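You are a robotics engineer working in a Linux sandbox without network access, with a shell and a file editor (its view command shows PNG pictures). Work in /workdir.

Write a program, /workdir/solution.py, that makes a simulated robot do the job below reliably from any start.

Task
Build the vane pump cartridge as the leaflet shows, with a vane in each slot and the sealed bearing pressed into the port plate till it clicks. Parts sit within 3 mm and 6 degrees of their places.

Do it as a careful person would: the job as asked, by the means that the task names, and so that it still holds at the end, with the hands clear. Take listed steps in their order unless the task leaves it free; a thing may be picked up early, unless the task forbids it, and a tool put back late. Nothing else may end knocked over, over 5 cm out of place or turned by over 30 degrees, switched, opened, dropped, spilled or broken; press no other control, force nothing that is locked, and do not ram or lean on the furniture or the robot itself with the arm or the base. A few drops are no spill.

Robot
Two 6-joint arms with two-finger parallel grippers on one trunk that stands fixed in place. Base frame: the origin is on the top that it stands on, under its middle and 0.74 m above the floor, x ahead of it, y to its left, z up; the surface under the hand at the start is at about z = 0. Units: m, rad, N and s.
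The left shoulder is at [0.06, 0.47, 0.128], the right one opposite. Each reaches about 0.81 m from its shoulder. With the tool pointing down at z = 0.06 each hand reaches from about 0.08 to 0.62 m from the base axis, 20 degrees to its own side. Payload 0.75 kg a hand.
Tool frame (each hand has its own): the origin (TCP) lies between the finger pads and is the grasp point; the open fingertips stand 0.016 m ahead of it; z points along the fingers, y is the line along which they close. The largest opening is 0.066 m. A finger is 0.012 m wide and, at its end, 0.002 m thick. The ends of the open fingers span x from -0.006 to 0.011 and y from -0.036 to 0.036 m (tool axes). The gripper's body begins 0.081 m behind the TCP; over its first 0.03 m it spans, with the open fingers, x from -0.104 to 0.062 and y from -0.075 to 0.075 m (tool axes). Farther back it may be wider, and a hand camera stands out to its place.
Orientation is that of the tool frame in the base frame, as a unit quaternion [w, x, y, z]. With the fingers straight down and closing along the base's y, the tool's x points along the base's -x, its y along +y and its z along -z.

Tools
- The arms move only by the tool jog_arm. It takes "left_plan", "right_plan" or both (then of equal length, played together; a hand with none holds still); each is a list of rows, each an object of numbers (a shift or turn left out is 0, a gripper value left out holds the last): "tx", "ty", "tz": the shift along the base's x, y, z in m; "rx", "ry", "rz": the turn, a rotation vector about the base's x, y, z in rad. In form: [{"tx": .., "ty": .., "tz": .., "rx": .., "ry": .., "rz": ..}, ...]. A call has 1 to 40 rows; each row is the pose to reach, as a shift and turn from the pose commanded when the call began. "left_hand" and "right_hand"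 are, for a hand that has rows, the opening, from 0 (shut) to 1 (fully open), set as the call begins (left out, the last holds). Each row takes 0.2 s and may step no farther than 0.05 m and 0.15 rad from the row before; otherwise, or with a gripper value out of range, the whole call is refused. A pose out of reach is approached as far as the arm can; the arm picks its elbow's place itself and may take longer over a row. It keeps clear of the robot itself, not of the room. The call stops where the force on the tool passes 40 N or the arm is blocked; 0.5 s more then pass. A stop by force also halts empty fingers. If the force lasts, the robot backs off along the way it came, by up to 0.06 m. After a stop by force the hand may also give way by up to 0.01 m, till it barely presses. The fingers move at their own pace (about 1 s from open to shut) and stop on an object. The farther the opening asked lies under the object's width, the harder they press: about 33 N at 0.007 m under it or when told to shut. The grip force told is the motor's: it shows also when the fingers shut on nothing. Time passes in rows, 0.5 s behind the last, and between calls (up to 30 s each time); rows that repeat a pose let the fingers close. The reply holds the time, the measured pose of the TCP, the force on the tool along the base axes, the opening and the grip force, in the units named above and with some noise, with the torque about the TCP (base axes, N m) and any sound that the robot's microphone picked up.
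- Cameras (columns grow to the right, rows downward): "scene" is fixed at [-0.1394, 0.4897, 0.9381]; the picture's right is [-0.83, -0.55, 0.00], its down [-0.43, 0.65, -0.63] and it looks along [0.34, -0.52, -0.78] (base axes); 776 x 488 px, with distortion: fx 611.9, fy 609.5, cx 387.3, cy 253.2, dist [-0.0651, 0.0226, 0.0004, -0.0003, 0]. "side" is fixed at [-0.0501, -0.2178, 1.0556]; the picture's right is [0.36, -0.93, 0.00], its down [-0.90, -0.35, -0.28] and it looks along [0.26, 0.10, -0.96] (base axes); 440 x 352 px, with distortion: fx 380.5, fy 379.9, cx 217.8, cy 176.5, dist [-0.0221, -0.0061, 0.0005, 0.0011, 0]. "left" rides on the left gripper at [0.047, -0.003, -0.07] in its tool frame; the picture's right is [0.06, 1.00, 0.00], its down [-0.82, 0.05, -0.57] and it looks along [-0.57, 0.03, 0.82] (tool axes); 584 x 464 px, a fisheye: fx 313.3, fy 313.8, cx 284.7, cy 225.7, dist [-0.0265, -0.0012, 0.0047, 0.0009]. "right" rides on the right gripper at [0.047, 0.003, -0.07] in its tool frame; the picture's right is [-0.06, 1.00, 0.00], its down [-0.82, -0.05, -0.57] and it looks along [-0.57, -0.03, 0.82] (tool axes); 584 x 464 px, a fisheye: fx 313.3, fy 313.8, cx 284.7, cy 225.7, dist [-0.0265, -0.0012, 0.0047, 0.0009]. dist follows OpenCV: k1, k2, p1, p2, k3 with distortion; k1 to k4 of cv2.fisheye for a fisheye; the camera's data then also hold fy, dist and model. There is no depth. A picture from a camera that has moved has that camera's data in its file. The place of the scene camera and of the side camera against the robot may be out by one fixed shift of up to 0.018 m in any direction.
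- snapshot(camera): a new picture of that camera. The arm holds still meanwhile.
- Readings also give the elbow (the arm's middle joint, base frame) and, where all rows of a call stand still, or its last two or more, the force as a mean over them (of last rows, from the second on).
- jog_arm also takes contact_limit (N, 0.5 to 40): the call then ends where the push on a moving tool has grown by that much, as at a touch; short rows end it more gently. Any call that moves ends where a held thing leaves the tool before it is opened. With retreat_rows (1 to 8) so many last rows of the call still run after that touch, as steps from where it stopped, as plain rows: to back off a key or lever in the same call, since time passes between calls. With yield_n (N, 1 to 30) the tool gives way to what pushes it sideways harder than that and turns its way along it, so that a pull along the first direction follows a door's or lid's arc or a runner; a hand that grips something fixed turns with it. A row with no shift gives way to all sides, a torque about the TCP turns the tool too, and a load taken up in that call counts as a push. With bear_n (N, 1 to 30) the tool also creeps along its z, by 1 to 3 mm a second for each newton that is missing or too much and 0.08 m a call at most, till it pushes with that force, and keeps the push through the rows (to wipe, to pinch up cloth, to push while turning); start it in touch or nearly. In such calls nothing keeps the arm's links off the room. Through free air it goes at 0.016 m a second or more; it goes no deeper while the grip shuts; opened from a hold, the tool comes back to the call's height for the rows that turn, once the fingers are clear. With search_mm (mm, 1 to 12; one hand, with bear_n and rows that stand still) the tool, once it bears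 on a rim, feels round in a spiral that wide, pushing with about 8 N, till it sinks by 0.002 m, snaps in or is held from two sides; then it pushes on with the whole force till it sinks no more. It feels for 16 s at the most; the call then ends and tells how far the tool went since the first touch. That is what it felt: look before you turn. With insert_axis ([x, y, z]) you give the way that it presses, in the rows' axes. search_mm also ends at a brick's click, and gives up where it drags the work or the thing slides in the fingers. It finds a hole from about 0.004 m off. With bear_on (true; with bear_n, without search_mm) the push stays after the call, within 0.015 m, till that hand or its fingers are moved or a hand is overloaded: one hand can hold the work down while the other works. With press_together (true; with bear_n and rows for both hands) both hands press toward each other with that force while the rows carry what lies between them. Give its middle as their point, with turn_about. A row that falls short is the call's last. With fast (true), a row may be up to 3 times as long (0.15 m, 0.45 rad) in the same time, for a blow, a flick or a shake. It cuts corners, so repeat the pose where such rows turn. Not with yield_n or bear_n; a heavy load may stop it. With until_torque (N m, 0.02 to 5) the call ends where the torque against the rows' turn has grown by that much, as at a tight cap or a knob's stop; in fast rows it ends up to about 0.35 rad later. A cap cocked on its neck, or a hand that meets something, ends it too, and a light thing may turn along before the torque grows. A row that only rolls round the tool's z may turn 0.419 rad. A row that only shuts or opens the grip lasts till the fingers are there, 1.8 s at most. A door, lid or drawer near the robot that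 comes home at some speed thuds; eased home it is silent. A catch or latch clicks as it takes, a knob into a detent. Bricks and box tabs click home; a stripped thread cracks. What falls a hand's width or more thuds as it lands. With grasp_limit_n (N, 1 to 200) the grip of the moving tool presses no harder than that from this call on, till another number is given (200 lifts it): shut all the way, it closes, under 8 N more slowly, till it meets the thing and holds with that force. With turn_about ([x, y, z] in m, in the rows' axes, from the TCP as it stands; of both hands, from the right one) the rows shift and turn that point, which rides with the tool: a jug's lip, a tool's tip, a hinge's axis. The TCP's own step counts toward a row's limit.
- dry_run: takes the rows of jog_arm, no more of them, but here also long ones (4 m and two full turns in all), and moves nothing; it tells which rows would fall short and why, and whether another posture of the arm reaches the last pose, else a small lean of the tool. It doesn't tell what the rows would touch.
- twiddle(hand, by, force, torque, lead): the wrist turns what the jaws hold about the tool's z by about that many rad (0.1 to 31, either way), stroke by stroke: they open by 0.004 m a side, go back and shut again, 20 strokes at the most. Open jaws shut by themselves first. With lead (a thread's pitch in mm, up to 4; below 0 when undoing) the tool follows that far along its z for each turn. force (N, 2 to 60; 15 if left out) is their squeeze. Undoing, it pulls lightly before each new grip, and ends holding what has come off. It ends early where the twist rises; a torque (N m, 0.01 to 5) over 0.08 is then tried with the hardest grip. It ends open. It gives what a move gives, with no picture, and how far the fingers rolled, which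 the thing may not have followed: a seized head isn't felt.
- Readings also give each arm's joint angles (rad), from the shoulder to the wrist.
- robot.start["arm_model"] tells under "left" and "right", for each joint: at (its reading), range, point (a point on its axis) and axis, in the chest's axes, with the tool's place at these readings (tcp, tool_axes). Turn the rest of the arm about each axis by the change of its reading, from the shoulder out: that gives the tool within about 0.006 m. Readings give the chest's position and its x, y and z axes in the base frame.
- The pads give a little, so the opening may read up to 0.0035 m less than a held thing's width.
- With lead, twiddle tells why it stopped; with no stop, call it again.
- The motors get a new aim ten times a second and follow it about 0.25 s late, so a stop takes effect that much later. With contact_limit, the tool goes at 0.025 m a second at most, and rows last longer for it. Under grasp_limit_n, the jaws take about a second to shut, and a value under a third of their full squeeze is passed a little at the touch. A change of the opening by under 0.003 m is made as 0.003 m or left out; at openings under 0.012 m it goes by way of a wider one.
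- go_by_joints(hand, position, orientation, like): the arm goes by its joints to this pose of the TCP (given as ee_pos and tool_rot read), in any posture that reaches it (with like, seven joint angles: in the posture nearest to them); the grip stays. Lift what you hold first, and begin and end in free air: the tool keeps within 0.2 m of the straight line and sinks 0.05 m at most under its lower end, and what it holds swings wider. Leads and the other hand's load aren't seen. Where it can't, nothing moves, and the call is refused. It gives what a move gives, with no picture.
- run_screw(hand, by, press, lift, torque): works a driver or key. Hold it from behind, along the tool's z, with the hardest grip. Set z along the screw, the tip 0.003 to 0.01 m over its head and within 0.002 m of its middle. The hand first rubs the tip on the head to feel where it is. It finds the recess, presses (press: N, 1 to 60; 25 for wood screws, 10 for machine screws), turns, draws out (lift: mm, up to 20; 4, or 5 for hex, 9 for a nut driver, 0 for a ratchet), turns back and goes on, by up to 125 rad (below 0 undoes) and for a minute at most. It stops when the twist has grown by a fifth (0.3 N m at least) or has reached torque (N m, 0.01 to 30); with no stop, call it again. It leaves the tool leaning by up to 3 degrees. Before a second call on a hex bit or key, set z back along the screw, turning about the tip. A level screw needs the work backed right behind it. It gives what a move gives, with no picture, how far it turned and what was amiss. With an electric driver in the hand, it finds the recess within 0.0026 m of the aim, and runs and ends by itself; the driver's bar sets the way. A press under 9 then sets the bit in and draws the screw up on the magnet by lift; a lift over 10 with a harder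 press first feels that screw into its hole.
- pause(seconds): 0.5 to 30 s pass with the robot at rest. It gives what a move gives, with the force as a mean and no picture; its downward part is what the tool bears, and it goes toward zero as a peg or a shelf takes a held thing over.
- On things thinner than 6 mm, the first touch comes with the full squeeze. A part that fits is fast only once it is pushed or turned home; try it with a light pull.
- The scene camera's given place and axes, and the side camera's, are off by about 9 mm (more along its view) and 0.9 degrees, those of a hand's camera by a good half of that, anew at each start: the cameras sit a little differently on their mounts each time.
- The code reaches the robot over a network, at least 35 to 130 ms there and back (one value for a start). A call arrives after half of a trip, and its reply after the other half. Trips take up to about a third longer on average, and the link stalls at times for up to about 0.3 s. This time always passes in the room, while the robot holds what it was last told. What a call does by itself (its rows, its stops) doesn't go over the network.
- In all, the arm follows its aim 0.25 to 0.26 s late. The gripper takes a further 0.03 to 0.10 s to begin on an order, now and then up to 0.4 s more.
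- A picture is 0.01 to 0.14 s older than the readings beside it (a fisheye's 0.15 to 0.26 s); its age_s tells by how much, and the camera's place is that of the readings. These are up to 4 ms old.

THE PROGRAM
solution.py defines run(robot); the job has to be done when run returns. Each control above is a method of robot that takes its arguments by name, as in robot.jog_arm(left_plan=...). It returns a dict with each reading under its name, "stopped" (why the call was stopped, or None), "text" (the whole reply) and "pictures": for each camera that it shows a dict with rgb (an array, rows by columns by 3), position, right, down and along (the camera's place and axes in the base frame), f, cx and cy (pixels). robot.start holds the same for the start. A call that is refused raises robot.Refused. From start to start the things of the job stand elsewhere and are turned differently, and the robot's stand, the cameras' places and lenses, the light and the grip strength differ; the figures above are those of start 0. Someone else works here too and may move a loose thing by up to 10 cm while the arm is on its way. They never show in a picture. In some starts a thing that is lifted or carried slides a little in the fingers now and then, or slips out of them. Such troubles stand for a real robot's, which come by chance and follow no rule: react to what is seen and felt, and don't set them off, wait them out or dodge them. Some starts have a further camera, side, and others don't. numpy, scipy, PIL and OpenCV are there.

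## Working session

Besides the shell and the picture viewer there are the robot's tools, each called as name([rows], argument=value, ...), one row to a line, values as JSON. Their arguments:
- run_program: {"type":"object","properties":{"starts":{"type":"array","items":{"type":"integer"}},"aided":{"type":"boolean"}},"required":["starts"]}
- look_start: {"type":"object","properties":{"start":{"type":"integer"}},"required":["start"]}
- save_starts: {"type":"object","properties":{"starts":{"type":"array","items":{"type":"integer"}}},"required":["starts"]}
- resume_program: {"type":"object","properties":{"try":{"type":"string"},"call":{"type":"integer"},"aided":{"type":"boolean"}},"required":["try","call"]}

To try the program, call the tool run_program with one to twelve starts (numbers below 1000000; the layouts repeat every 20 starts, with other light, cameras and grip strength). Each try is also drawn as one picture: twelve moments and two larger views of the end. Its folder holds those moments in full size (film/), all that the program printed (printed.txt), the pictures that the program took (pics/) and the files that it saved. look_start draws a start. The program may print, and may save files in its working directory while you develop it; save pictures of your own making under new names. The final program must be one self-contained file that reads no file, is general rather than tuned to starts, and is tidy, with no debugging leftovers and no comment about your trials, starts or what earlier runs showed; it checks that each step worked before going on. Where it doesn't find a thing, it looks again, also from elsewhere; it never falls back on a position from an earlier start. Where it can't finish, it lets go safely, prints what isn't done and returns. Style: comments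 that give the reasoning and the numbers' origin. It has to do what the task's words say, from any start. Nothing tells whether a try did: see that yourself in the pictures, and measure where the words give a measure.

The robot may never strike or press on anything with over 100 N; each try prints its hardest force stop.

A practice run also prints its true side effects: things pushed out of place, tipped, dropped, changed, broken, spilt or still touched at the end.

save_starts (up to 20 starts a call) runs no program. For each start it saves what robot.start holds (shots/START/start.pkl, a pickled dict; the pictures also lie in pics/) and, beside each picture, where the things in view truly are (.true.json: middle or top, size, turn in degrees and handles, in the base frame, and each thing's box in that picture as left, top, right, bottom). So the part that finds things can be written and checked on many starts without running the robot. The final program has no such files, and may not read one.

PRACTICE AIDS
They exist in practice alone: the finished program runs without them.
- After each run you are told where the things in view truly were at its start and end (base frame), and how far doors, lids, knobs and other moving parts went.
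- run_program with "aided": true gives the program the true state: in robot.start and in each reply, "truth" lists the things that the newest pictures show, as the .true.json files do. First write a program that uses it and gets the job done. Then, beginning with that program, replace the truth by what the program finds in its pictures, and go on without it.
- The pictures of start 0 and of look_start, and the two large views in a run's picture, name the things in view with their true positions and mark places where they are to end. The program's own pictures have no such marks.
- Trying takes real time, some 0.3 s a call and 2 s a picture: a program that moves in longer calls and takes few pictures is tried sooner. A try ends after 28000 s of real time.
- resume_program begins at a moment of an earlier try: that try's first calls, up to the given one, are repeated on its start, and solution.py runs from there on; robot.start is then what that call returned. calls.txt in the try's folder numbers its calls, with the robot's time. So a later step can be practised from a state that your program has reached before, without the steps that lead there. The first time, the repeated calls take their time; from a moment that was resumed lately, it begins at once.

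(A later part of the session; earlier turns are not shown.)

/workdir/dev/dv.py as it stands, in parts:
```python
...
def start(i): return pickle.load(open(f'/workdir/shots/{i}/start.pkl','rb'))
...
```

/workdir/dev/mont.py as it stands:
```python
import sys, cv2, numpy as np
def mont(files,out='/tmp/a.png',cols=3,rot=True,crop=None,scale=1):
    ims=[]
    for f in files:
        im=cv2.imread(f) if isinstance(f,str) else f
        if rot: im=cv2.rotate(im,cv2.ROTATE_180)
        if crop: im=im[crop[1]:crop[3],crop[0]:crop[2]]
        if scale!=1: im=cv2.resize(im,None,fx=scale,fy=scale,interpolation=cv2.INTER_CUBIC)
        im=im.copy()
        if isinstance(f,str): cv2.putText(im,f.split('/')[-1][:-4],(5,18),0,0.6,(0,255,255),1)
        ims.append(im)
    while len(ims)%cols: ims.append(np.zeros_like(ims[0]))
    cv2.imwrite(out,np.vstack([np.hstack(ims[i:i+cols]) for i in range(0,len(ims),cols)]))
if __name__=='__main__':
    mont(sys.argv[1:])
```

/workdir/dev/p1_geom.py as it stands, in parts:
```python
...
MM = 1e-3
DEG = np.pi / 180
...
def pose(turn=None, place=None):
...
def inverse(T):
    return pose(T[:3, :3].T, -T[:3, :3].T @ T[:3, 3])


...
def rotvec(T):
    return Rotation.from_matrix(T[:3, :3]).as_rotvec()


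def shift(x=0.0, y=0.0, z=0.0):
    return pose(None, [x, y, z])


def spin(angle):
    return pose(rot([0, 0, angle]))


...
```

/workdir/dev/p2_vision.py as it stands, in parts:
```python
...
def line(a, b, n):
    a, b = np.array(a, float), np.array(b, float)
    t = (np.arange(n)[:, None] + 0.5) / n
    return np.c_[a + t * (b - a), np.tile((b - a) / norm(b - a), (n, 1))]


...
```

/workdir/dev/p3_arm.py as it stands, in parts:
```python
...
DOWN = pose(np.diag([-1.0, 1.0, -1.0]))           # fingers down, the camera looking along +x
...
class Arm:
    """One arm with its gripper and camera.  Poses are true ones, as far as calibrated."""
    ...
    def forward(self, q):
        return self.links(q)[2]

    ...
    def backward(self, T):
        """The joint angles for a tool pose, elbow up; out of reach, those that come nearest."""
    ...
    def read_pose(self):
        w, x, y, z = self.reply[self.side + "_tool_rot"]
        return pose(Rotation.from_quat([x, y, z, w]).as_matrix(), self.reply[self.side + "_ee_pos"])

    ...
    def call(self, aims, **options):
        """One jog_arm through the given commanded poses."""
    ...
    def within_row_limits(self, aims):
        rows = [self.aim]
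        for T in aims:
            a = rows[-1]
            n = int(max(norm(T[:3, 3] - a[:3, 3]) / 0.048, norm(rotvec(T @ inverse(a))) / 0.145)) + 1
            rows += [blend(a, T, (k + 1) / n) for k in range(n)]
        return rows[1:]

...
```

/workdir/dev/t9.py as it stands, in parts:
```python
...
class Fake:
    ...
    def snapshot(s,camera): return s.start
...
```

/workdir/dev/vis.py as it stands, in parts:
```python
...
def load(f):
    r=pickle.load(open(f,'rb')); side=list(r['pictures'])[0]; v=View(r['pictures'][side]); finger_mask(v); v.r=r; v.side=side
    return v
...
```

```bash
cd /workdir/dev
cat > e5.py <<'E'

import pickle, time
np.set_printoptions(suppress=True,precision=2,linewidth=170)
LOG=[]
def rec(arm,tag):
    r=arm.reply;s=arm.side
    LOG.append(dict(tag=tag,aim=arm.aim.copy(),read=arm.read_pose(),j=np.array(r[s+'_joint angles']),t=r['clock'],f=r[s+'_force'],stopped=r['stopped']))
def run(robot):
    arm=Arm(robot,'right')
    arm.aim=pose(DOWN[:3,:3],arm.aim[:3,3])
    rec(arm,'start')
    T=shift(.24,0,.15)@spin(70*DEG)@DOWN
    arm.call(arm.within_row_limits([shift(0,0,.04)@T,T])); rec(arm,'there')
    for k in range(5):
        arm.reply=robot.pause(seconds=1); rec(arm,'pause')
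    q0=arm.backward(T)
    q=q0.copy()
    for j in range(6):
        amp=[14,24,20,8,8,8][j]; st=[2,3,2.5,1,1,1][j]
        n=int(amp/st)
        for s in [1]*n+[-1]*(2*n)+[1]*n:
            q[j]+=s*st*1e-3
            arm.call([arm.forward(q)]); rec(arm,f'j{j}')
    for s in [1]*10+[-1]*20+[1]*10:
        T=shift(0,0,s*2*MM)@T
        arm.call([T]); rec(arm,'z')
    r=robot.go_by_joints(hand='right',position=[.3,-.2,.2],orientation=[0,0,1,0]); arm.reply=r; print(r['text'])
    arm.aim=shift(.3,-.2,.2)@DOWN; rec(arm,'gbj')
    for k in range(3):
        arm.call([arm.aim]); rec(arm,'gbjhold')
    p=robot.snapshot(camera='right')['pictures']['right']; print({k:v for k,v in p.items() if k!='rgb'})
    pickle.dump(LOG,open('log.pkl','wb'))
E
cat p1_geom.py p2_vision.py p3_arm.py e5.py > ../solution.py; python -c "
from mont import mont
mont([f'/workdir/runs/005_start0/leaf{k}.png' for k in range(3)],cols=2,scale=1.5)"
```

```text
(no output)
```

run_program(starts=[0])

```text
start 0: the program ran to its end; ended at 187 s after 239 calls; force stops 0; side effects: none; picture: runs/006_start0/film.png
truly, at the start (base frame, m): cam ring middle [0.161, 0.188, 0.012], turned 87.0 degrees; slotted rotor middle [0.391, 0.188, 0.036], turned 44.0 degrees; carbon vane middle [0.204, -0.12, 0.016], turned -30.0 degrees; carbon vane middle [0.188, -0.148, 0.016], turned -30.0 degrees; carbon vane middle [0.172, -0.175, 0.016], turned -30.0 degrees; carbon vane middle [0.156, -0.203, 0.016], turned -30.0 degrees; carbon vane middle [0.14, -0.231, 0.016], turned -30.0 degrees; carbon vane middle [0.124, -0.258, 0.016], turned -30.0 degrees; port plate middle [0.358, -0.176, 0.01], turned 64.0 degrees; sealed bearing middle [0.343, -0.375, 0.005], turned -66.0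 degrees; rotor block middle [0.27, 0.285, 0.008], turned -90.0 degrees; vane rack middle [0.164, -0.189, 0.006], turned -120.0 degrees; vane sets carton middle [0.68, 0.51, 0.025], turned -94.0 degrees; leaflet middle [0.565, -0.081, 0.133], turned -92.0 degrees
truly, at the end (base frame, m): cam ring middle [0.161, 0.188, 0.012], turned 87.0 degrees; slotted rotor middle [0.391, 0.188, 0.036], turned 44.0 degrees; carbon vane middle [0.204, -0.12, 0.016], turned -30.0 degrees; carbon vane middle [0.188, -0.148, 0.016], turned -30.0 degrees; carbon vane middle [0.172, -0.175, 0.016], turned -30.0 degrees; carbon vane middle [0.156, -0.203, 0.016], turned -30.0 degrees; carbon vane middle [0.14, -0.231, 0.016], turned -30.0 degrees; carbon vane middle [0.124, -0.258, 0.016], turned -30.0 degrees; port plate middle [0.358, -0.176, 0.01], turned 64.0 degrees; sealed bearing middle [0.343, -0.375, 0.005], turned -66.0 degrees; vane rack middle [0.164, -0.189, 0.006], turned -120.0 degrees; leaflet middle [0.565, -0.081, 0.133], turned -92.0 degrees; rotor block middle [0.27, 0.285, 0.008], turned -90.0 degrees; vane sets carton middle [0.68, 0.51, 0.025], turned -94.0 degrees
clock: 184.7
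left_ee_pos: [0.3953, 0.47, 0.2715]
left_tool_rot: [-0.01, -0.001, 1.0, 0.003]
left_force: [-0.4, -1.2, -0.2]
left_ft_torque: [0.0, 0.0, 0.02]
left_grip_width: 0.0659
left_grip_force: 0.0
left_joint angles: [0.003, -0.058, 0.0, 1.494, -0.005, 1.726, 0.003]
left_elbow: [0.1021, 0.47, 0.4309]
right_ee_pos: [0.3001, -0.1978, 0.1913]
right_tool_rot: [-0.009, -0.006, 1.0, -0.008]
right_force: [6.3, 8.0, 1.7]
right_ft_torque: [-0.02, -0.09, 0.11]
right_grip_width: 0.0659
right_grip_force: 0.1
right_joint angles: [0.846, 0.035, 0.0, 1.653, 0.003, 1.48, 0.833]
right_elbow: [0.1062, -0.418, 0.4259]
chest position: [0.0001, -0.0, 0.128]
chest axes: [[1.0, 0.0, 0.0], [0.0, 1.0, 0.0], [0.0, 0.0, 1.0]]
{'position': array([ 0.25, -0.19,  0.26]), 'right': array([ 0.05,  1.  , -0.02]), 'down': array([ 0.83, -0.03,  0.56]), 'along': array([ 0.56, -0.04, -0.83]), 'f': 313.3, 'cx': 284.7, 'cy': 225.7, 'fy': 313.8, 'dist': array([-0.03, -0.  ,  0.  ,  0.  ]), 'model': 'fisheye', 'age_s': 0.238}
```

View /tmp/a.png

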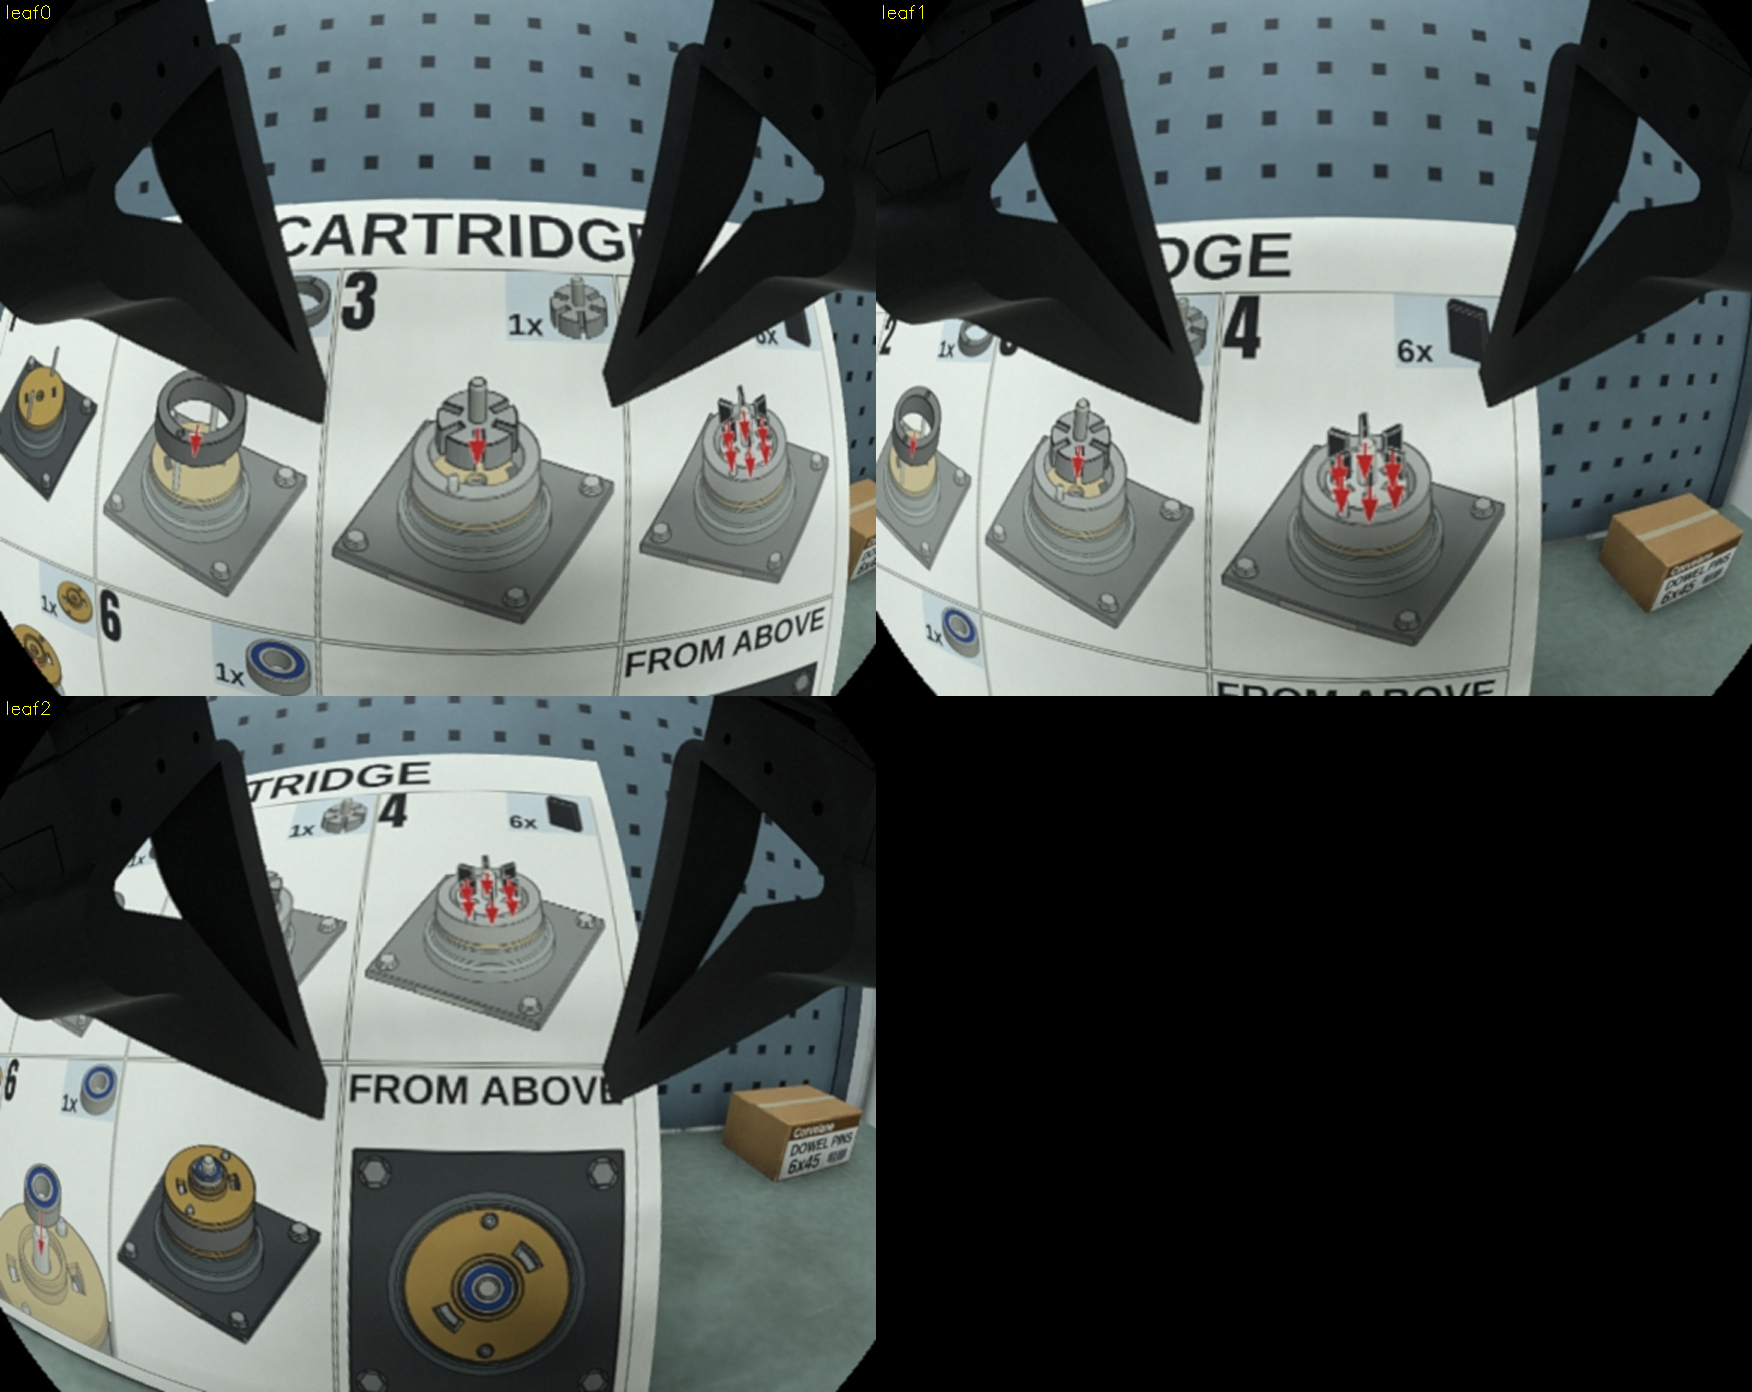

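```bash
cd /workdir/dev; cat > t11.py <<'E'
from dv import *
import matplotlib; matplotlib.use('Agg'); import matplotlib.pyplot as plt
L=pickle.load(open('../runs/006_start0/log.pkl','rb'))
class R: start=start(0)
a=Arm(R,'right')
for l in L:
    l['qa']=a.backward(l['aim']); l['qr']=a.backward(l['read']); l['qj']=l['j'][[0,1,3,4,5,6]]
for l in L[:8]+L[-4:]: print(l['tag'],l['t'],(l['qa']-l['qj'])*1e3,(l['qr']-l['qj'])*1e3,(l['read']-l['aim'])[:3,3]*1e3)
D=np.array([l['qr']-l['qj'] for l in L])*1e3; print(D.mean(0),D.std(0))
fig,ax=plt.subplots(2,4,figsize=(18,9))
for j in range(6):
    S=[l for l in L if l['tag']==f'j{j}']
    A=ax.flat[j]
    for k in range(6):
        A.plot([(l['qa'][j]-S[0]['qa'][j])*1e3 for l in S],[(l['qj'][k]-S[0]['qj'][k])*1e3 for l in S],'.-',lw=2 if k==j else .5,label=str(k))
    A.grid(); A.set_title(f'j{j}')
A.legend()
S=[l for l in L if l['tag']=='z']
for k in range(3): ax.flat[6].plot([l['aim'][2,3]*1e3 for l in S],[(l['read']-l['aim'])[k,3]*1e3 for l in S],'.-')
for k in range(6): ax.flat[7].plot([l['aim'][2,3]*1e3 for l in S],[(l['qa']-l['qj'])[k]*1e3 for l in S],'.-')
plt.tight_layout(); plt.savefig('/tmp/a.png',dpi=80)
p=start(0)['pictures']['right']; print([repr(x) for x in p['position']],[repr(x) for x in p['right']])
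E
python t11.py
```

```text
Traceback (most recent call last):
  File "/workdir/dev/t11.py", line 2, in <module>
    import matplotlib; matplotlib.use('Agg'); import matplotlib.pyplot as plt
    ^^^^^^^^^^^^^^^^^
ModuleNotFoundError: No module named 'matplotlib'
```

View /tmp/a.png

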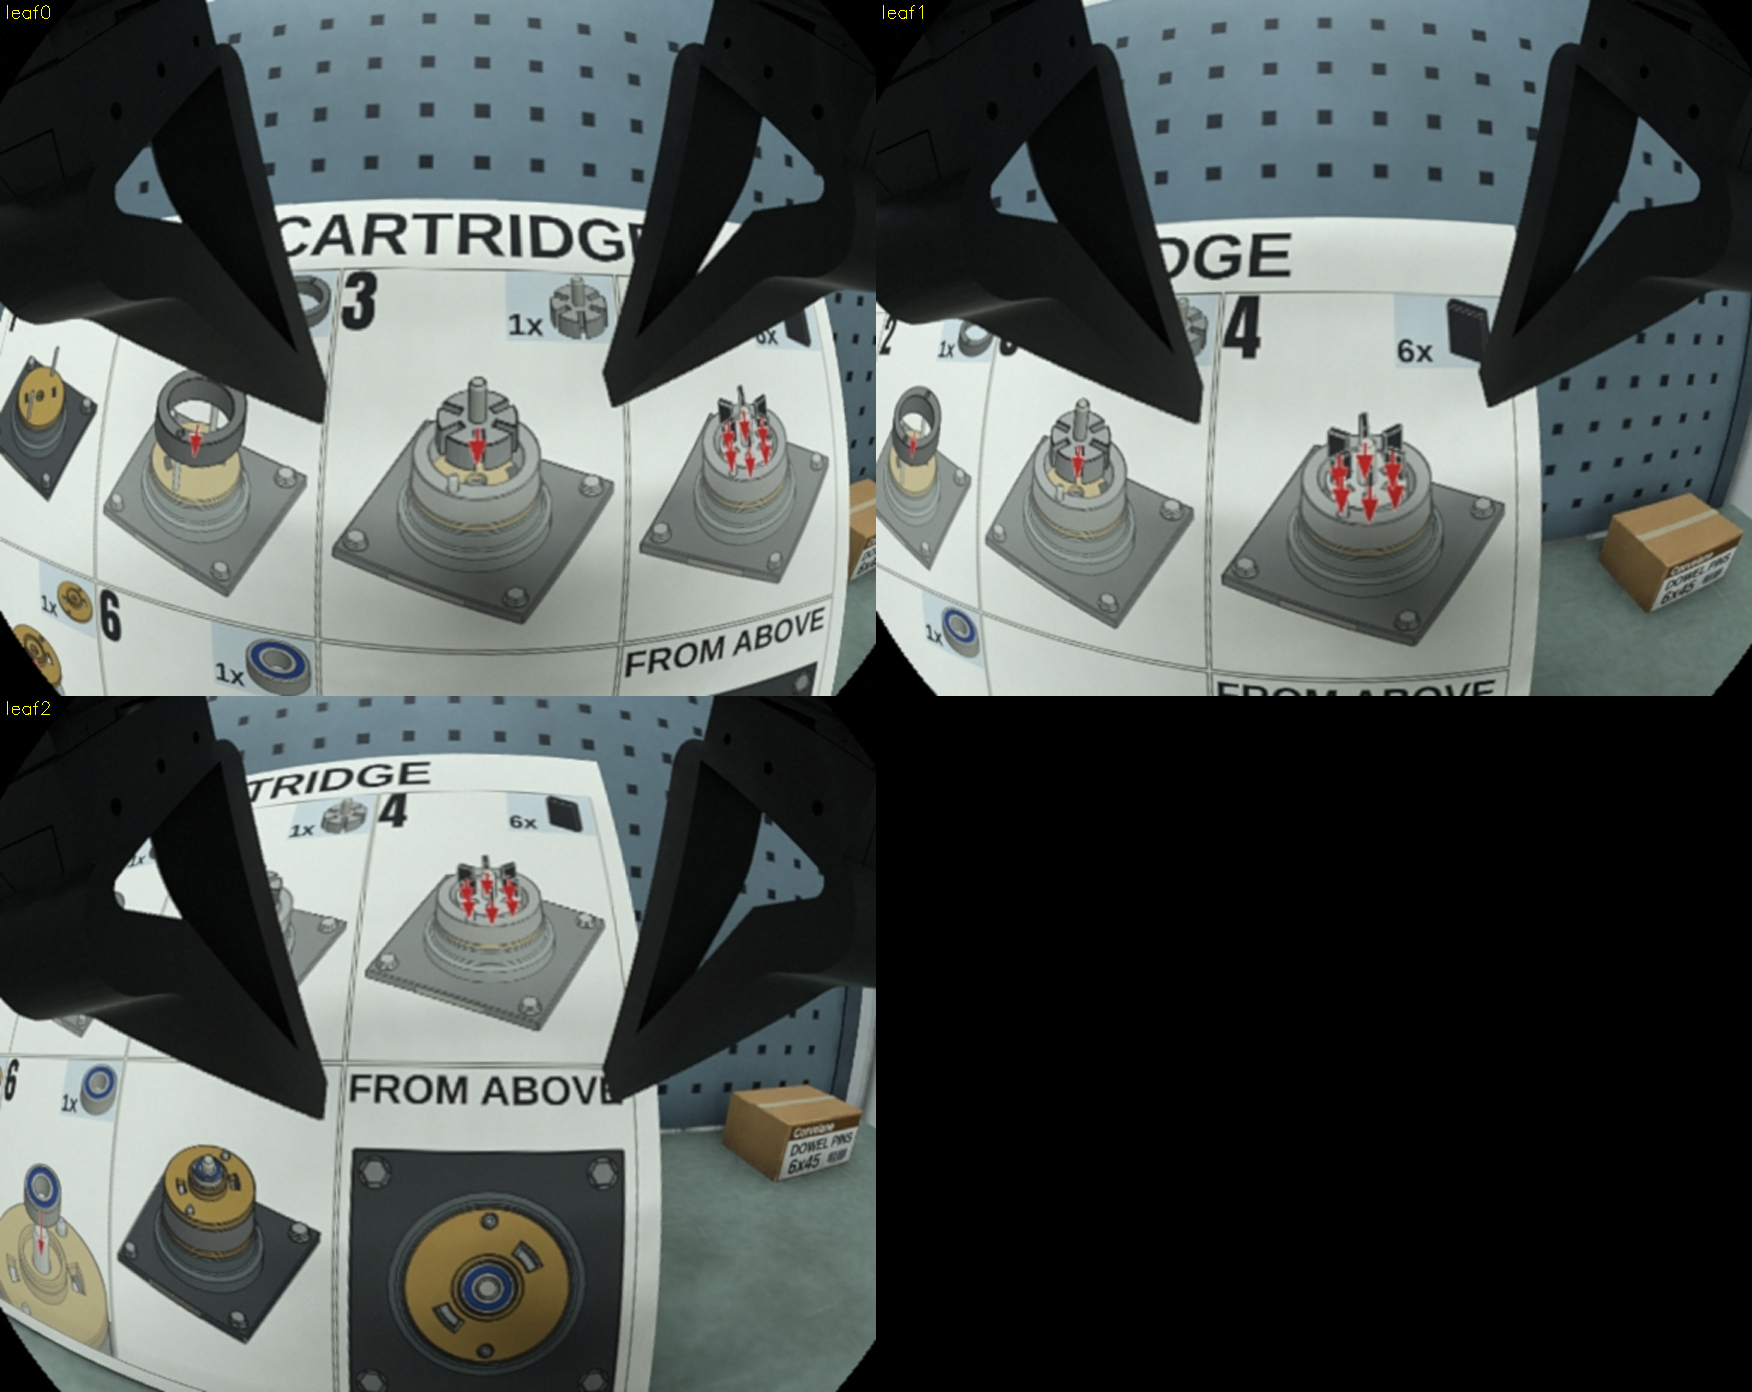

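```bash
cd /workdir/dev; cat > plot.py <<'E'
import cv2,numpy as np
COL=[(200,0,0),(0,140,255),(0,160,0),(0,0,220),(180,0,180),(120,120,0),(0,0,0)]
def plot(series,title='',w=330,h=280):
    im=np.full((h,w,3),255,np.uint8)
    X=np.concatenate([np.array(s[0],float) for s in series]);Y=np.concatenate([np.array(s[1],float) for s in series])
    x0,x1,y0,y1=X.min(),X.max()+1e-9,Y.min(),Y.max()+1e-9
    f=lambda x,y:(int(35+(x-x0)/(x1-x0)*(w-45)),int(h-20-(y-y0)/(y1-y0)*(h-40)))
    for k in range(5):
        x=x0+(x1-x0)*k/4;y=y0+(y1-y0)*k/4
        cv2.line(im,f(x,y0),f(x,y1),(225,)*3);cv2.line(im,f(x0,y),f(x1,y),(225,)*3)
        cv2.putText(im,'%.1f'%x,(f(x,y0)[0]-15,h-5),0,.33,(0,0,0));cv2.putText(im,'%.1f'%y,(0,f(x0,y)[1]+3),0,.33,(0,0,0))
    for k,(x,y) in enumerate(series):
        P=np.array([f(a,b) for a,b in zip(x,y)]); cv2.polylines(im,[P],False,COL[k%7],1,cv2.LINE_AA)
        for p in P: cv2.circle(im,tuple(map(int,p)),2,COL[k%7],-1)
    cv2.putText(im,title,(40,12),0,.45,(0,0,0)); return im
E
cat > t11.py <<'E'
from dv import *
from plot import plot
L=pickle.load(open('../runs/006_start0/log.pkl','rb'))
class R: start=start(0)
a=Arm(R,'right')
for l in L:
    l['qa']=a.backward(l['aim']); l['qr']=a.backward(l['read']); l['qj']=l['j'][[0,1,3,4,5,6]]
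for l in L[:8]+L[-4:]: print(l['tag'],l['t'],(l['qa']-l['qj'])*1e3,(l['qr']-l['qj'])*1e3,(l['read']-l['aim'])[:3,3]*1e3)
D=np.array([l['qr']-l['qj'] for l in L])*1e3; print(D.mean(0),D.std(0))
ims=[]
for j in range(6):
    S=[l for l in L if l['tag']==f'j{j}']
    ims.append(plot([([(l['qa'][j]-S[0]['qa'][j])*1e3 for l in S],[(l['qj'][k]-S[0]['qj'][k])*1e3 for l in S]) for k in range(6)],f'j{j}'))
S=[l for l in L if l['tag']=='z']
ims.append(plot([([l['aim'][2,3]*1e3 for l in S],[(l['read']-l['aim'])[k,3]*1e3 for l in S]) for k in range(3)],'xyz err'))
ims.append(plot([([l['aim'][2,3]*1e3 for l in S],[(l['qa']-l['qj'])[k]*1e3 for l in S]) for k in range(6)],'lead'))
mont(ims,cols=4,rot=False)
p=start(0)['pictures']['right']; print([repr(x) for x in p['position']],[repr(x) for x in p['right']])
E
rm /tmp/a.png; python t11.py
```

```text
start 0.0 [ -0.83 -10.41   9.05  -2.   -16.05   1.17] [-0.83  0.72 -1.89 -1.99  0.85  1.17] [0. 0. 0.]
there 2.6 [  4.05 -13.59  31.56  -3.   -32.37  -4.68] [ 0.51 -2.29  1.6   0.42 -1.54  0.91] [ 1.1 -0.2  3.3]
pause 4.1 [  2.05 -13.59  28.56  -3.   -29.37  -4.68] [-0.98 -1.76  1.05  0.42 -1.52  1.41] [ 0.9 -0.   2.3]
pause 5.7 [  2.05 -13.59  28.56  -3.   -29.37  -4.68] [-0.84  0.28 -1.04 -0.11  1.31  1.56] [ 0.9 -0.1  1.9]
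pause 7.2 [  2.05 -13.59  26.56  -3.   -29.37  -4.68] [-0.77  0.7  -2.42 -0.11  0.26  1.63] [ 0.9 -0.   1.5]
pause 8.8 [  2.05 -14.59  26.56  -3.   -29.37  -4.68] [-0.58 -0.45 -1.17 -0.11 -0.84  1.81] [ 0.8 -0.   1.2]
pause 10.3 [  2.05 -14.59  26.56  -3.   -29.37  -4.68] [-0.54 -1.4   2.11 -0.11 -3.16  1.84] [ 0.7 -0.2  0.7]
j0 11.1 [  4.05 -14.59  21.56  -3.   -22.37  -4.68] [-1.14  0.12 -1.13 -0.11  0.55  1.24] [ 2.04 -0.36 -0.6 ]
gbj 184.7 [ -1.85 -25.09   0.    -3.    -1.32  11.15] [ 0.47 -0.84 -0.27 -0.25 -1.37  1.18] [ 0.1  2.2 -8.7]
gbjhold 185.4 [ -1.85 -25.09   0.    -3.    -1.32  10.15] [ 1.41 -0.43  0.25 -1.54 -0.82  3.26] [-0.1  2.1 -9. ]
gbjhold 186.2 [ -1.85 -23.09  -2.    -3.    -1.32  10.15] [ 1.43  1.11 -1.18 -1.54 -0.92  3.28] [-0.2  2.  -9. ]
gbjhold 186.9 [ -1.85 -23.09  -2.    -3.    -1.32  10.15] [ 1.25  0.86 -0.87 -1.55 -0.98  3.1 ] [-0.2  1.9 -9. ]
[ 0.21 -0.34  0.42 -0.01 -0.78  0.71] [0.67 1.07 1.6  0.94 1.5  0.86]
['np.float64(0.2878)', 'np.float64(-0.3636)', 'np.float64(0.349)'] ['np.float64(0.0598)', 'np.float64(0.9982)', 'np.float64(-0.0054)']
```

View /tmp/a.png

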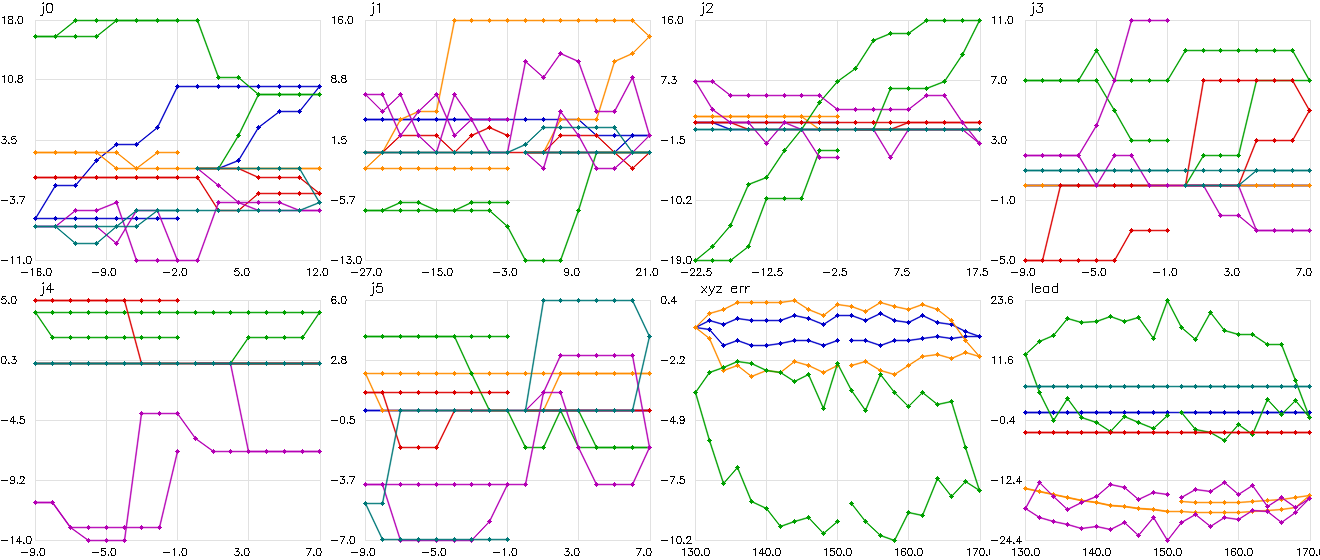

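```bash
cd /workdir/dev; cat > t11.py <<'E'
from dv import *
from plot import plot
L=pickle.load(open('../runs/006_start0/log.pkl','rb'))
ims=[]
h=np.arctan2(.47,.18); B=spin(h)[:3,:3]
for j in range(6):
    S=[l for l in L if l['tag']==f'j{j}']
    n=range(len(S)); p0=S[0]['aim'][:3,3]
    A=np.array([(l['aim'][:3,3]-p0)@B for l in S])*1e3; Rr=np.array([(l['read'][:3,3]-p0)@B for l in S])*1e3
    ims.append(plot([(n,A[:,0]),(n,A[:,1]),(n,A[:,2]),(n,Rr[:,0]),(n,Rr[:,1]),(n,Rr[:,2])],f'j{j} aim r,t,z=blu,org,grn; read red,pur,teal',w=440))
mont(ims,cols=3,rot=False)
S=[l for l in L if l['tag']=='j4']
for l in S[:24]: print((l['aim'][:3,3]-S[0]['aim'][:3,3])@B*1e3,(l['read'][:3,3]-S[0]['aim'][:3,3])@B*1e3,(l['j']-S[0]['j'])*1e3,rotvec(l['read']@inverse(l['aim']))@B*1e3)
E
rm /tmp/a.png; python t11.py
```

```text
[0. 0. 0.] [-2.08 -0.76 -5.7 ] [0. 0. 0. 0. 0. 0. 0.] [-4.25 28.41 -1.91]
[-0.2  0.   0. ] [-1.98 -0.73 -5.7 ] [0. 0. 0. 0. 0. 0. 0.] [-4.26 27.41 -1.91]
[-0.4  0.   0. ] [-1.98 -0.73 -5.7 ] [0. 0. 0. 0. 0. 0. 0.] [-4.26 26.41 -1.91]
[-0.6  0.   0. ] [-1.37 -0.92 -6.2 ] [ 0.  0.  0.  2.  0. -7.  0.] [-3.72 22.64 -1.91]
[-0.8  0.   0. ] [-1.47 -0.96 -6.3 ] [ 0.  0.  0.  2.  0. -7.  0.] [-2.06 20.52 -1.91]
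[-1. -0.  0.] [-1.5  -0.87 -6.4 ] [ 0.  0.  0.  2.  0. -7.  0.] [-2.6  22.29 -1.91]
[-1.2  0.   0. ] [-1.6 -0.9 -6.5] [ 0.  0.  0.  2.  0. -7.  0.] [-2.6  21.29 -1.91]
[-1.4   0.    0.01] [-1.6 -0.9 -6.5] [ 0.  0.  0.  4.  0. -7.  0.] [-2.61 20.29 -1.91]
[-1.2  0.   0. ] [-1.73 -0.84 -6.6 ] [ 0.  0.  0.  4.  0. -7.  0.] [-2.6  21.29 -1.91]
[-1. -0.  0.] [-1.73 -0.84 -6.7 ] [ 0.  0.  0.  4.  0. -7.  0.] [-2.6  22.29 -1.91]
[-0.8  0.   0. ] [-1.76 -0.75 -6.7 ] [ 0.  0.  0.  4.  0. -7.  0.] [-2.6  23.29 -1.91]
[-0.6  0.   0. ] [-1.85 -0.79 -6.9 ] [ 0.  0.  0.  4.  0. -7.  0.] [-2.6  24.29 -1.91]
[-0.4  0.   0. ] [-1.85 -0.79 -6.9 ] [ 0.  0.  0.  4.  0. -7.  0.] [-2.6  25.29 -1.91]
[-0.2  0.   0. ] [-1.85 -0.79 -6.9 ] [ 0.  0.  0.  4.  0. -7.  0.] [-2.6  26.29 -1.91]
[0. 0. 0.] [-2.21 -0.71 -6.9 ] [ 0.  0.  0.  4.  0. -6.  0.] [-1.48 28.95 -1.92]
[ 0.2  0.  -0. ] [-2.3  -0.74 -6.9 ] [ 0.  0.  0.  4.  0. -4.  0.] [-1.48 29.95 -1.92]
[0.4 0.  0. ] [-2.39 -0.78 -6.8 ] [ 0.  0.  0.  4.  0. -4.  0.] [-3.13 32.07 -1.92]
[ 0.6 -0.   0. ] [-2.3  -0.74 -6.7 ] [ 0.  0.  0.  4.  0. -4.  0.] [-3.13 33.07 -1.92]
[0.8 0.  0. ] [-0.2   0.49 -6.5 ] [  0.   0.   0.   4.   5. -14.   0.] [ 1.79 23.51 -1.91]
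[1. 0. 0.] [-0.2   0.49 -6.6 ] [  0.   0.   0.   4.   5. -14.   0.] [ 1.79 24.51 -1.91]
[ 1.2 -0.   0. ] [-0.29  0.45 -6.6 ] [  0.   0.   0.   4.   5. -14.   0.] [ 1.8  25.51 -1.91]
[1.4 0.  0. ] [-0.52  0.47 -6.6 ] [  0.   0.   0.   4.   5. -13.   0.] [ 1.26 29.28 -1.91]
[1.6 0.  0. ] [-0.86  0.24 -6.7 ] [  0.   0.   0.   4.   5. -11.   0.] [ 2.92 29.16 -1.91]
[1.8  0.   0.01] [-0.76  0.27 -6.6 ] [  0.   0.   0.   4.   5. -11.   0.] [ 2.92 30.16 -1.9 ]
```

View /tmp/a.png

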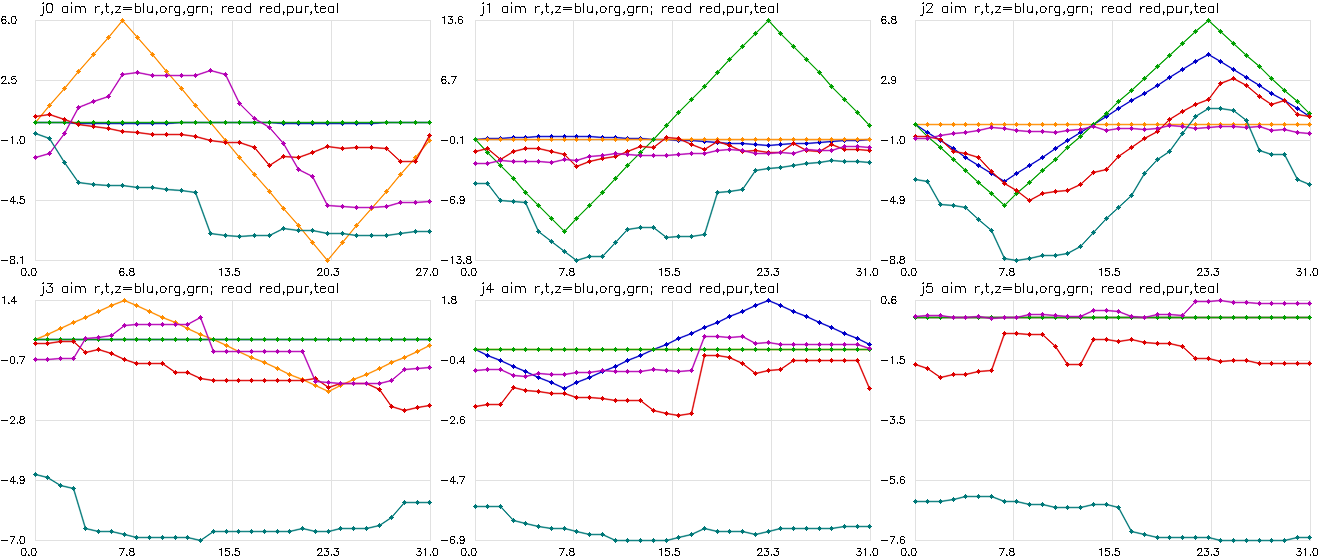

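```bash
cd /workdir/dev; cat > t11.py <<'E'
from dv import *
L=pickle.load(open('../runs/006_start0/log.pkl','rb'))
h=np.arctan2(.47,.18); B=spin(h)[:3,:3]
np.set_printoptions(precision=1,formatter={'float':lambda x:'%5.1f'%x})
for tag,n in (('j0',28),('j3',32),('j5',20)):
  S=[l for l in L if l['tag']==tag]; print(tag)
  for l in S[:n]: print((l['aim'][:3,3]-S[0]['aim'][:3,3])@B*1e3,(l['read'][:3,3]-S[0]['aim'][:3,3])@B*1e3,((l['j']-S[0]['j'])*1e3)[[0,1,3,4,5,6]].round().astype(int),np.array(l['f'])@B)
E
python t11.py
```

```text
j0
[  0.0   0.0   0.0] [  0.4  -2.0  -0.6] [0 0 0 0 0 0] [  5.4   0.0   3.3]
[ -0.0   1.0   0.0] [  0.5  -1.8  -0.9] [ 0  0  0  0 -2  0] [  4.3  -0.6   4.2]
[ -0.0   2.0   0.0] [  0.2  -0.6  -2.3] [ 1  0  4  0 -4  0] [  7.4  -1.0   3.6]
[ -0.0   3.0   0.0] [ -0.1   0.9  -3.5] [ 5  0  9 -1 -5  0] [  7.8  -0.2   3.3]
[ -0.0   4.0   0.0] [ -0.2   1.3  -3.6] [ 7  0  9 -1 -5  0] [  1.4  -0.6   1.4]
[ -0.0   5.0   0.0] [ -0.3   1.5  -3.7] [ 7  0  9 -1 -5  0] [  2.0   0.1   1.8]
[ -0.0   6.0   0.0] [ -0.5   2.9  -3.7] [10  0  9 -3 -5 -4] [ -6.2  -0.3  -1.2]
[ -0.0   5.0   0.0] [ -0.6   3.0  -3.8] [10  0  9 -3 -5 -5] [  0.6  -0.3   1.4]
[ -0.0   4.0   0.0] [ -0.7   2.8  -3.8] [10  0  9 -3 -4 -5] [ -3.7   0.1  -1.0]
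[ -0.0   3.0   0.0] [ -0.7   2.8  -3.9] [10  0  9 -3 -4 -5] [  3.3   0.7   2.9]
[ -0.0   2.0   0.0] [ -0.7   2.8  -4.0] [10  0 11 -5 -4 -5] [  0.4  -0.2   2.1]
[ -0.0   1.0   0.0] [ -0.8   2.8  -4.1] [10  0 11 -5 -4 -5] [  3.9   0.1   2.6]
[  0.0   0.0   0.0] [ -1.0   3.1  -6.5] [ 10   0  18  -1 -11  -5] [  9.5   1.2   3.6]
[  0.0  -1.0   0.0] [ -1.1   2.8  -6.6] [ 10   0  18  -1 -11  -5] [  5.9   1.3   2.1]
[ -0.0  -2.0   0.0] [ -1.1   1.1  -6.7] [  5   0  18  -1 -11  -5] [  4.5   1.0   1.1]
[ -0.0  -3.0   0.0] [ -1.4   0.3  -6.6] [  3   0  18  -1 -11  -5] [ -2.3   0.3  -0.4]
[ -0.0  -4.0   0.0] [ -2.5  -0.3  -6.6] [ 3  0 18 -1 -4 -7] [-14.9  -0.2  -4.5]
[ -0.0  -5.0   0.0] [ -2.0  -1.2  -6.2] [ 1  2 16 -1 -5 -7] [ -1.6   0.2   0.4]
[ -0.0  -6.0   0.0] [ -2.0  -2.7  -6.3] [-2  2 16 -1 -5 -7] [ -5.2   1.1  -0.9]
[ -0.0  -7.0   0.0] [ -1.7  -3.2  -6.3] [-2  2 16 -1 -7 -7] [  2.7   0.4   1.2]
[ -0.0  -8.1   0.0] [ -1.4  -4.9  -6.5] [-6  2 16 -1 -7 -7] [  5.4   1.1   2.8]
[ -0.0  -7.0   0.0] [ -1.5  -4.9  -6.5] [-6  2 16 -1 -7 -7] [  0.6   0.6   0.1]
[ -0.0  -6.0   0.0] [ -1.5  -5.0  -6.6] [-6  2 18 -1 -7 -9] [  3.7  -0.3   2.2]
[ -0.0  -5.0   0.0] [ -1.5  -5.0  -6.6] [-6  2 18 -1 -7 -9] [  5.4   0.0   2.5]
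[ -0.0  -4.0   0.0] [ -1.5  -4.9  -6.6] [-6  2 18 -1 -9 -7] [ -0.8  -0.5   0.8]
[ -0.0  -3.0   0.0] [ -2.2  -4.7  -6.5] [-6  0 18 -1 -5 -7] [ -9.1  -0.7  -2.5]
[ -0.0  -2.0   0.0] [ -2.2  -4.7  -6.4] [-6  2 18 -1 -5 -5] [ -9.1  -0.7  -3.6]
[  0.0  -1.0   0.0] [ -0.8  -4.6  -6.4] [ -6   2  18  -1 -11  -5] [  8.0  -0.9   2.7]
j3
[  0.0   0.0   0.0] [ -0.1  -0.7  -4.7] [0 0 0 0 0 0] [  8.2  -0.6   3.1]
[  0.0   0.2   0.0] [ -0.1  -0.7  -4.8] [0 0 2 0 0 0] [  6.8  -0.7   3.2]
[  0.0   0.4   0.0] [ -0.0  -0.6  -5.1] [0 0 2 0 0 0] [  6.8  -0.5   3.3]
[  0.0   0.6   0.0] [ -0.0  -0.6  -5.2] [0 0 2 0 0 0] [  6.2  -0.5   3.2]
[  0.0   0.8   0.0] [ -0.4   0.1  -6.6] [ 0  0  7  3 -3  1] [ 10.6   0.4   3.2]
[  0.0   1.0   0.0] [ -0.3   0.1  -6.7] [ 0  0  7  3 -3  1] [  6.4  -1.3   2.5]
[  0.0   1.2   0.0] [ -0.5   0.2  -6.7] [ 0  0  7  3 -3  1] [  6.7  -0.5   3.4]
[  0.0   1.4   0.0] [ -0.7   0.5  -6.8] [ 0  0  7  5 -3  1] [  4.1  -0.3   1.0]
[  0.0   1.2   0.0] [ -0.8   0.6  -6.9] [ 0  0  9  7 -3  1] [  3.4   1.5   1.3]
[  0.0   1.0   0.0] [ -0.8   0.6  -6.9] [ 0  0  9  7 -3  1] [  4.3   0.5   1.2]
[  0.0   0.8   0.0] [ -0.8   0.6  -6.9] [ 0  0  9  7 -3  1] [  3.6  -1.2   1.7]
[  0.0   0.6   0.0] [ -1.1   0.5  -6.9] [ 0  0  9  7 -2  1] [ -0.1  -0.9  -0.7]
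[  0.0   0.4   0.0] [ -1.1   0.5  -6.9] [ 0  0  9  7 -2  1] [ -0.4   0.3  -0.8]
[  0.0   0.2   0.0] [ -1.3   0.8  -7.0] [0 0 9 7 0 1] [ -5.3   0.4  -2.4]
[  0.0   0.0   0.0] [ -1.4  -0.4  -6.7] [0 0 9 0 0 1] [ -4.4   0.0  -2.2]
[ -0.0  -0.2  -0.0] [ -1.4  -0.4  -6.7] [0 0 7 0 0 1] [ -3.0  -0.3  -1.2]
[ -0.0  -0.4   0.0] [ -1.4  -0.4  -6.7] [0 0 7 0 0 1] [ -3.3  -0.7  -1.6]
[  0.0  -0.6   0.0] [ -1.4  -0.4  -6.7] [0 0 7 0 2 1] [  6.2  -0.3   2.1]
[  0.0  -0.8   0.0] [ -1.4  -0.4  -6.7] [0 0 7 0 2 1] [  4.1  -0.5   1.0]
[  0.0  -1.0   0.0] [ -1.4  -0.4  -6.7] [0 0 9 0 0 1] [ -2.7  -0.8  -1.3]
[  0.0  -1.2   0.0] [ -1.4  -0.4  -6.7] [0 0 7 0 2 1] [ -3.4  -0.1  -1.8]
[  0.0  -1.4   0.0] [ -1.4  -0.4  -6.6] [0 0 7 0 2 1] [ -2.8   0.6  -0.4]
[  0.0  -1.6   0.0] [ -1.3  -1.5  -6.7] [ 0  0  7 -5  2  1] [ -0.4  -0.4  -1.0]
[  0.0  -1.8   0.0] [ -1.7  -1.5  -6.7] [ 0  0  7 -5  2  1] [ -5.5   0.1  -1.5]
[  0.0  -1.6   0.0] [ -1.5  -1.5  -6.6] [ 0  0  7 -5  2  1] [ -5.5  -0.5  -1.0]
[  0.0  -1.4   0.0] [ -1.5  -1.5  -6.6] [ 0  0  7 -5  2  1] [ -5.1  -0.2  -2.3]
[  0.0  -1.2   0.0] [ -1.5  -1.5  -6.6] [ 0  0  7 -5  2  1] [ -5.3   0.2  -1.4]
[  0.0  -1.0   0.0] [ -1.7  -1.5  -6.5] [ 0  0  7 -5  4  1] [ -8.2  -0.8  -1.8]
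[  0.0  -0.8   0.0] [ -2.3  -1.4  -6.2] [ 0  0  5 -5  7  1] [-12.7  -0.2  -3.8]
[  0.0  -0.6   0.0] [ -2.5  -1.0  -5.7] [ 0  0  3 -3 11  1] [ -3.9  -0.3  -1.2]
[ -0.0  -0.4   0.0] [ -2.4  -1.0  -5.7] [ 0  0  3 -3 11  1] [ -4.4  -0.7  -0.4]
[ -0.0  -0.2  -0.0] [ -2.3  -1.0  -5.7] [ 0  0  3 -3 11  1] [ -3.8   0.7  -1.1]
j5
[  0.0   0.0   0.0] [ -1.6   0.0  -6.3] [0 0 0 0 0 0] [ -4.0  -0.1  -1.4]
[  0.0   0.0   0.0] [ -1.7   0.1  -6.3] [0 0 0 0 1 0] [ -6.2  -0.3  -1.7]
[  0.0   0.0   0.0] [ -2.1   0.1  -6.3] [0 2 0 0 3 0] [-13.6  -0.2  -2.9]
[  0.0   0.0   0.0] [ -1.9   0.0  -6.2] [ 0  2 -2  0  3  0] [-12.2   0.2  -3.6]
[  0.0   0.0   0.0] [ -1.9   0.0  -6.1] [ 0  2 -2  0  3  0] [-11.4   0.6  -3.2]
[  0.0   0.0   0.0] [ -1.8   0.0  -6.1] [ 0  2 -2  0  3  0] [ -3.0   0.5  -0.2]
[  0.0   0.0   0.0] [ -1.8  -0.0  -6.1] [ 0  2 -2  0  3  0] [ -1.8   0.4   0.6]
[  0.0   0.0   0.0] [ -0.5   0.0  -6.3] [ 0  2 -2  0 -2  4] [  7.6  -0.5   2.9]
[  0.0   0.0   0.0] [ -0.5   0.0  -6.3] [ 0  2 -2  0 -4  6] [  3.8   1.3   1.6]
[  0.0   0.0   0.0] [ -0.6   0.1  -6.4] [ 0  2 -2  0 -4  6] [  4.1  -0.5   1.9]
[  0.0   0.0   0.0] [ -0.6   0.1  -6.4] [ 0  2 -2  0 -4  6] [  3.6  -1.0   1.6]
[  0.0   0.0   0.0] [ -1.0   0.1  -6.5] [ 0  2  0  0 -2  6] [ -0.3  -0.1  -1.0]
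[  0.0   0.0   0.0] [ -1.6   0.0  -6.5] [0 2 0 0 1 6] [ -4.3   0.3  -1.3]
[  0.0   0.0   0.0] [ -1.6   0.0  -6.5] [ 0  2 -2  0  1  6] [ -3.7   0.3  -1.3]
[  0.0   0.0   0.0] [ -0.7   0.3  -6.4] [ 0  2 -2  0 -4  0] [  8.0   0.2   3.1]
[  0.0   0.0   0.0] [ -0.7   0.3  -6.4] [ 0  2  0  0 -4  0] [  9.0  -0.1   2.6]
[  0.0   0.0   0.0] [ -0.8   0.2  -6.5] [ 0  2  0  0 -6  0] [  8.6  -0.4   2.6]
[  0.0   0.0   0.0] [ -0.8   0.0  -7.3] [ 0  2  2  0 -7  0] [ 10.8  -0.2   3.6]
[  0.0   0.0   0.0] [ -0.9  -0.0  -7.4] [ 0  2  4  0 -7  0] [ 11.0  -0.5   2.5]
[  0.0   0.0   0.0] [ -0.9   0.1  -7.5] [ 0  2  4 -2 -7  0] [  2.7   0.1   0.8]
```

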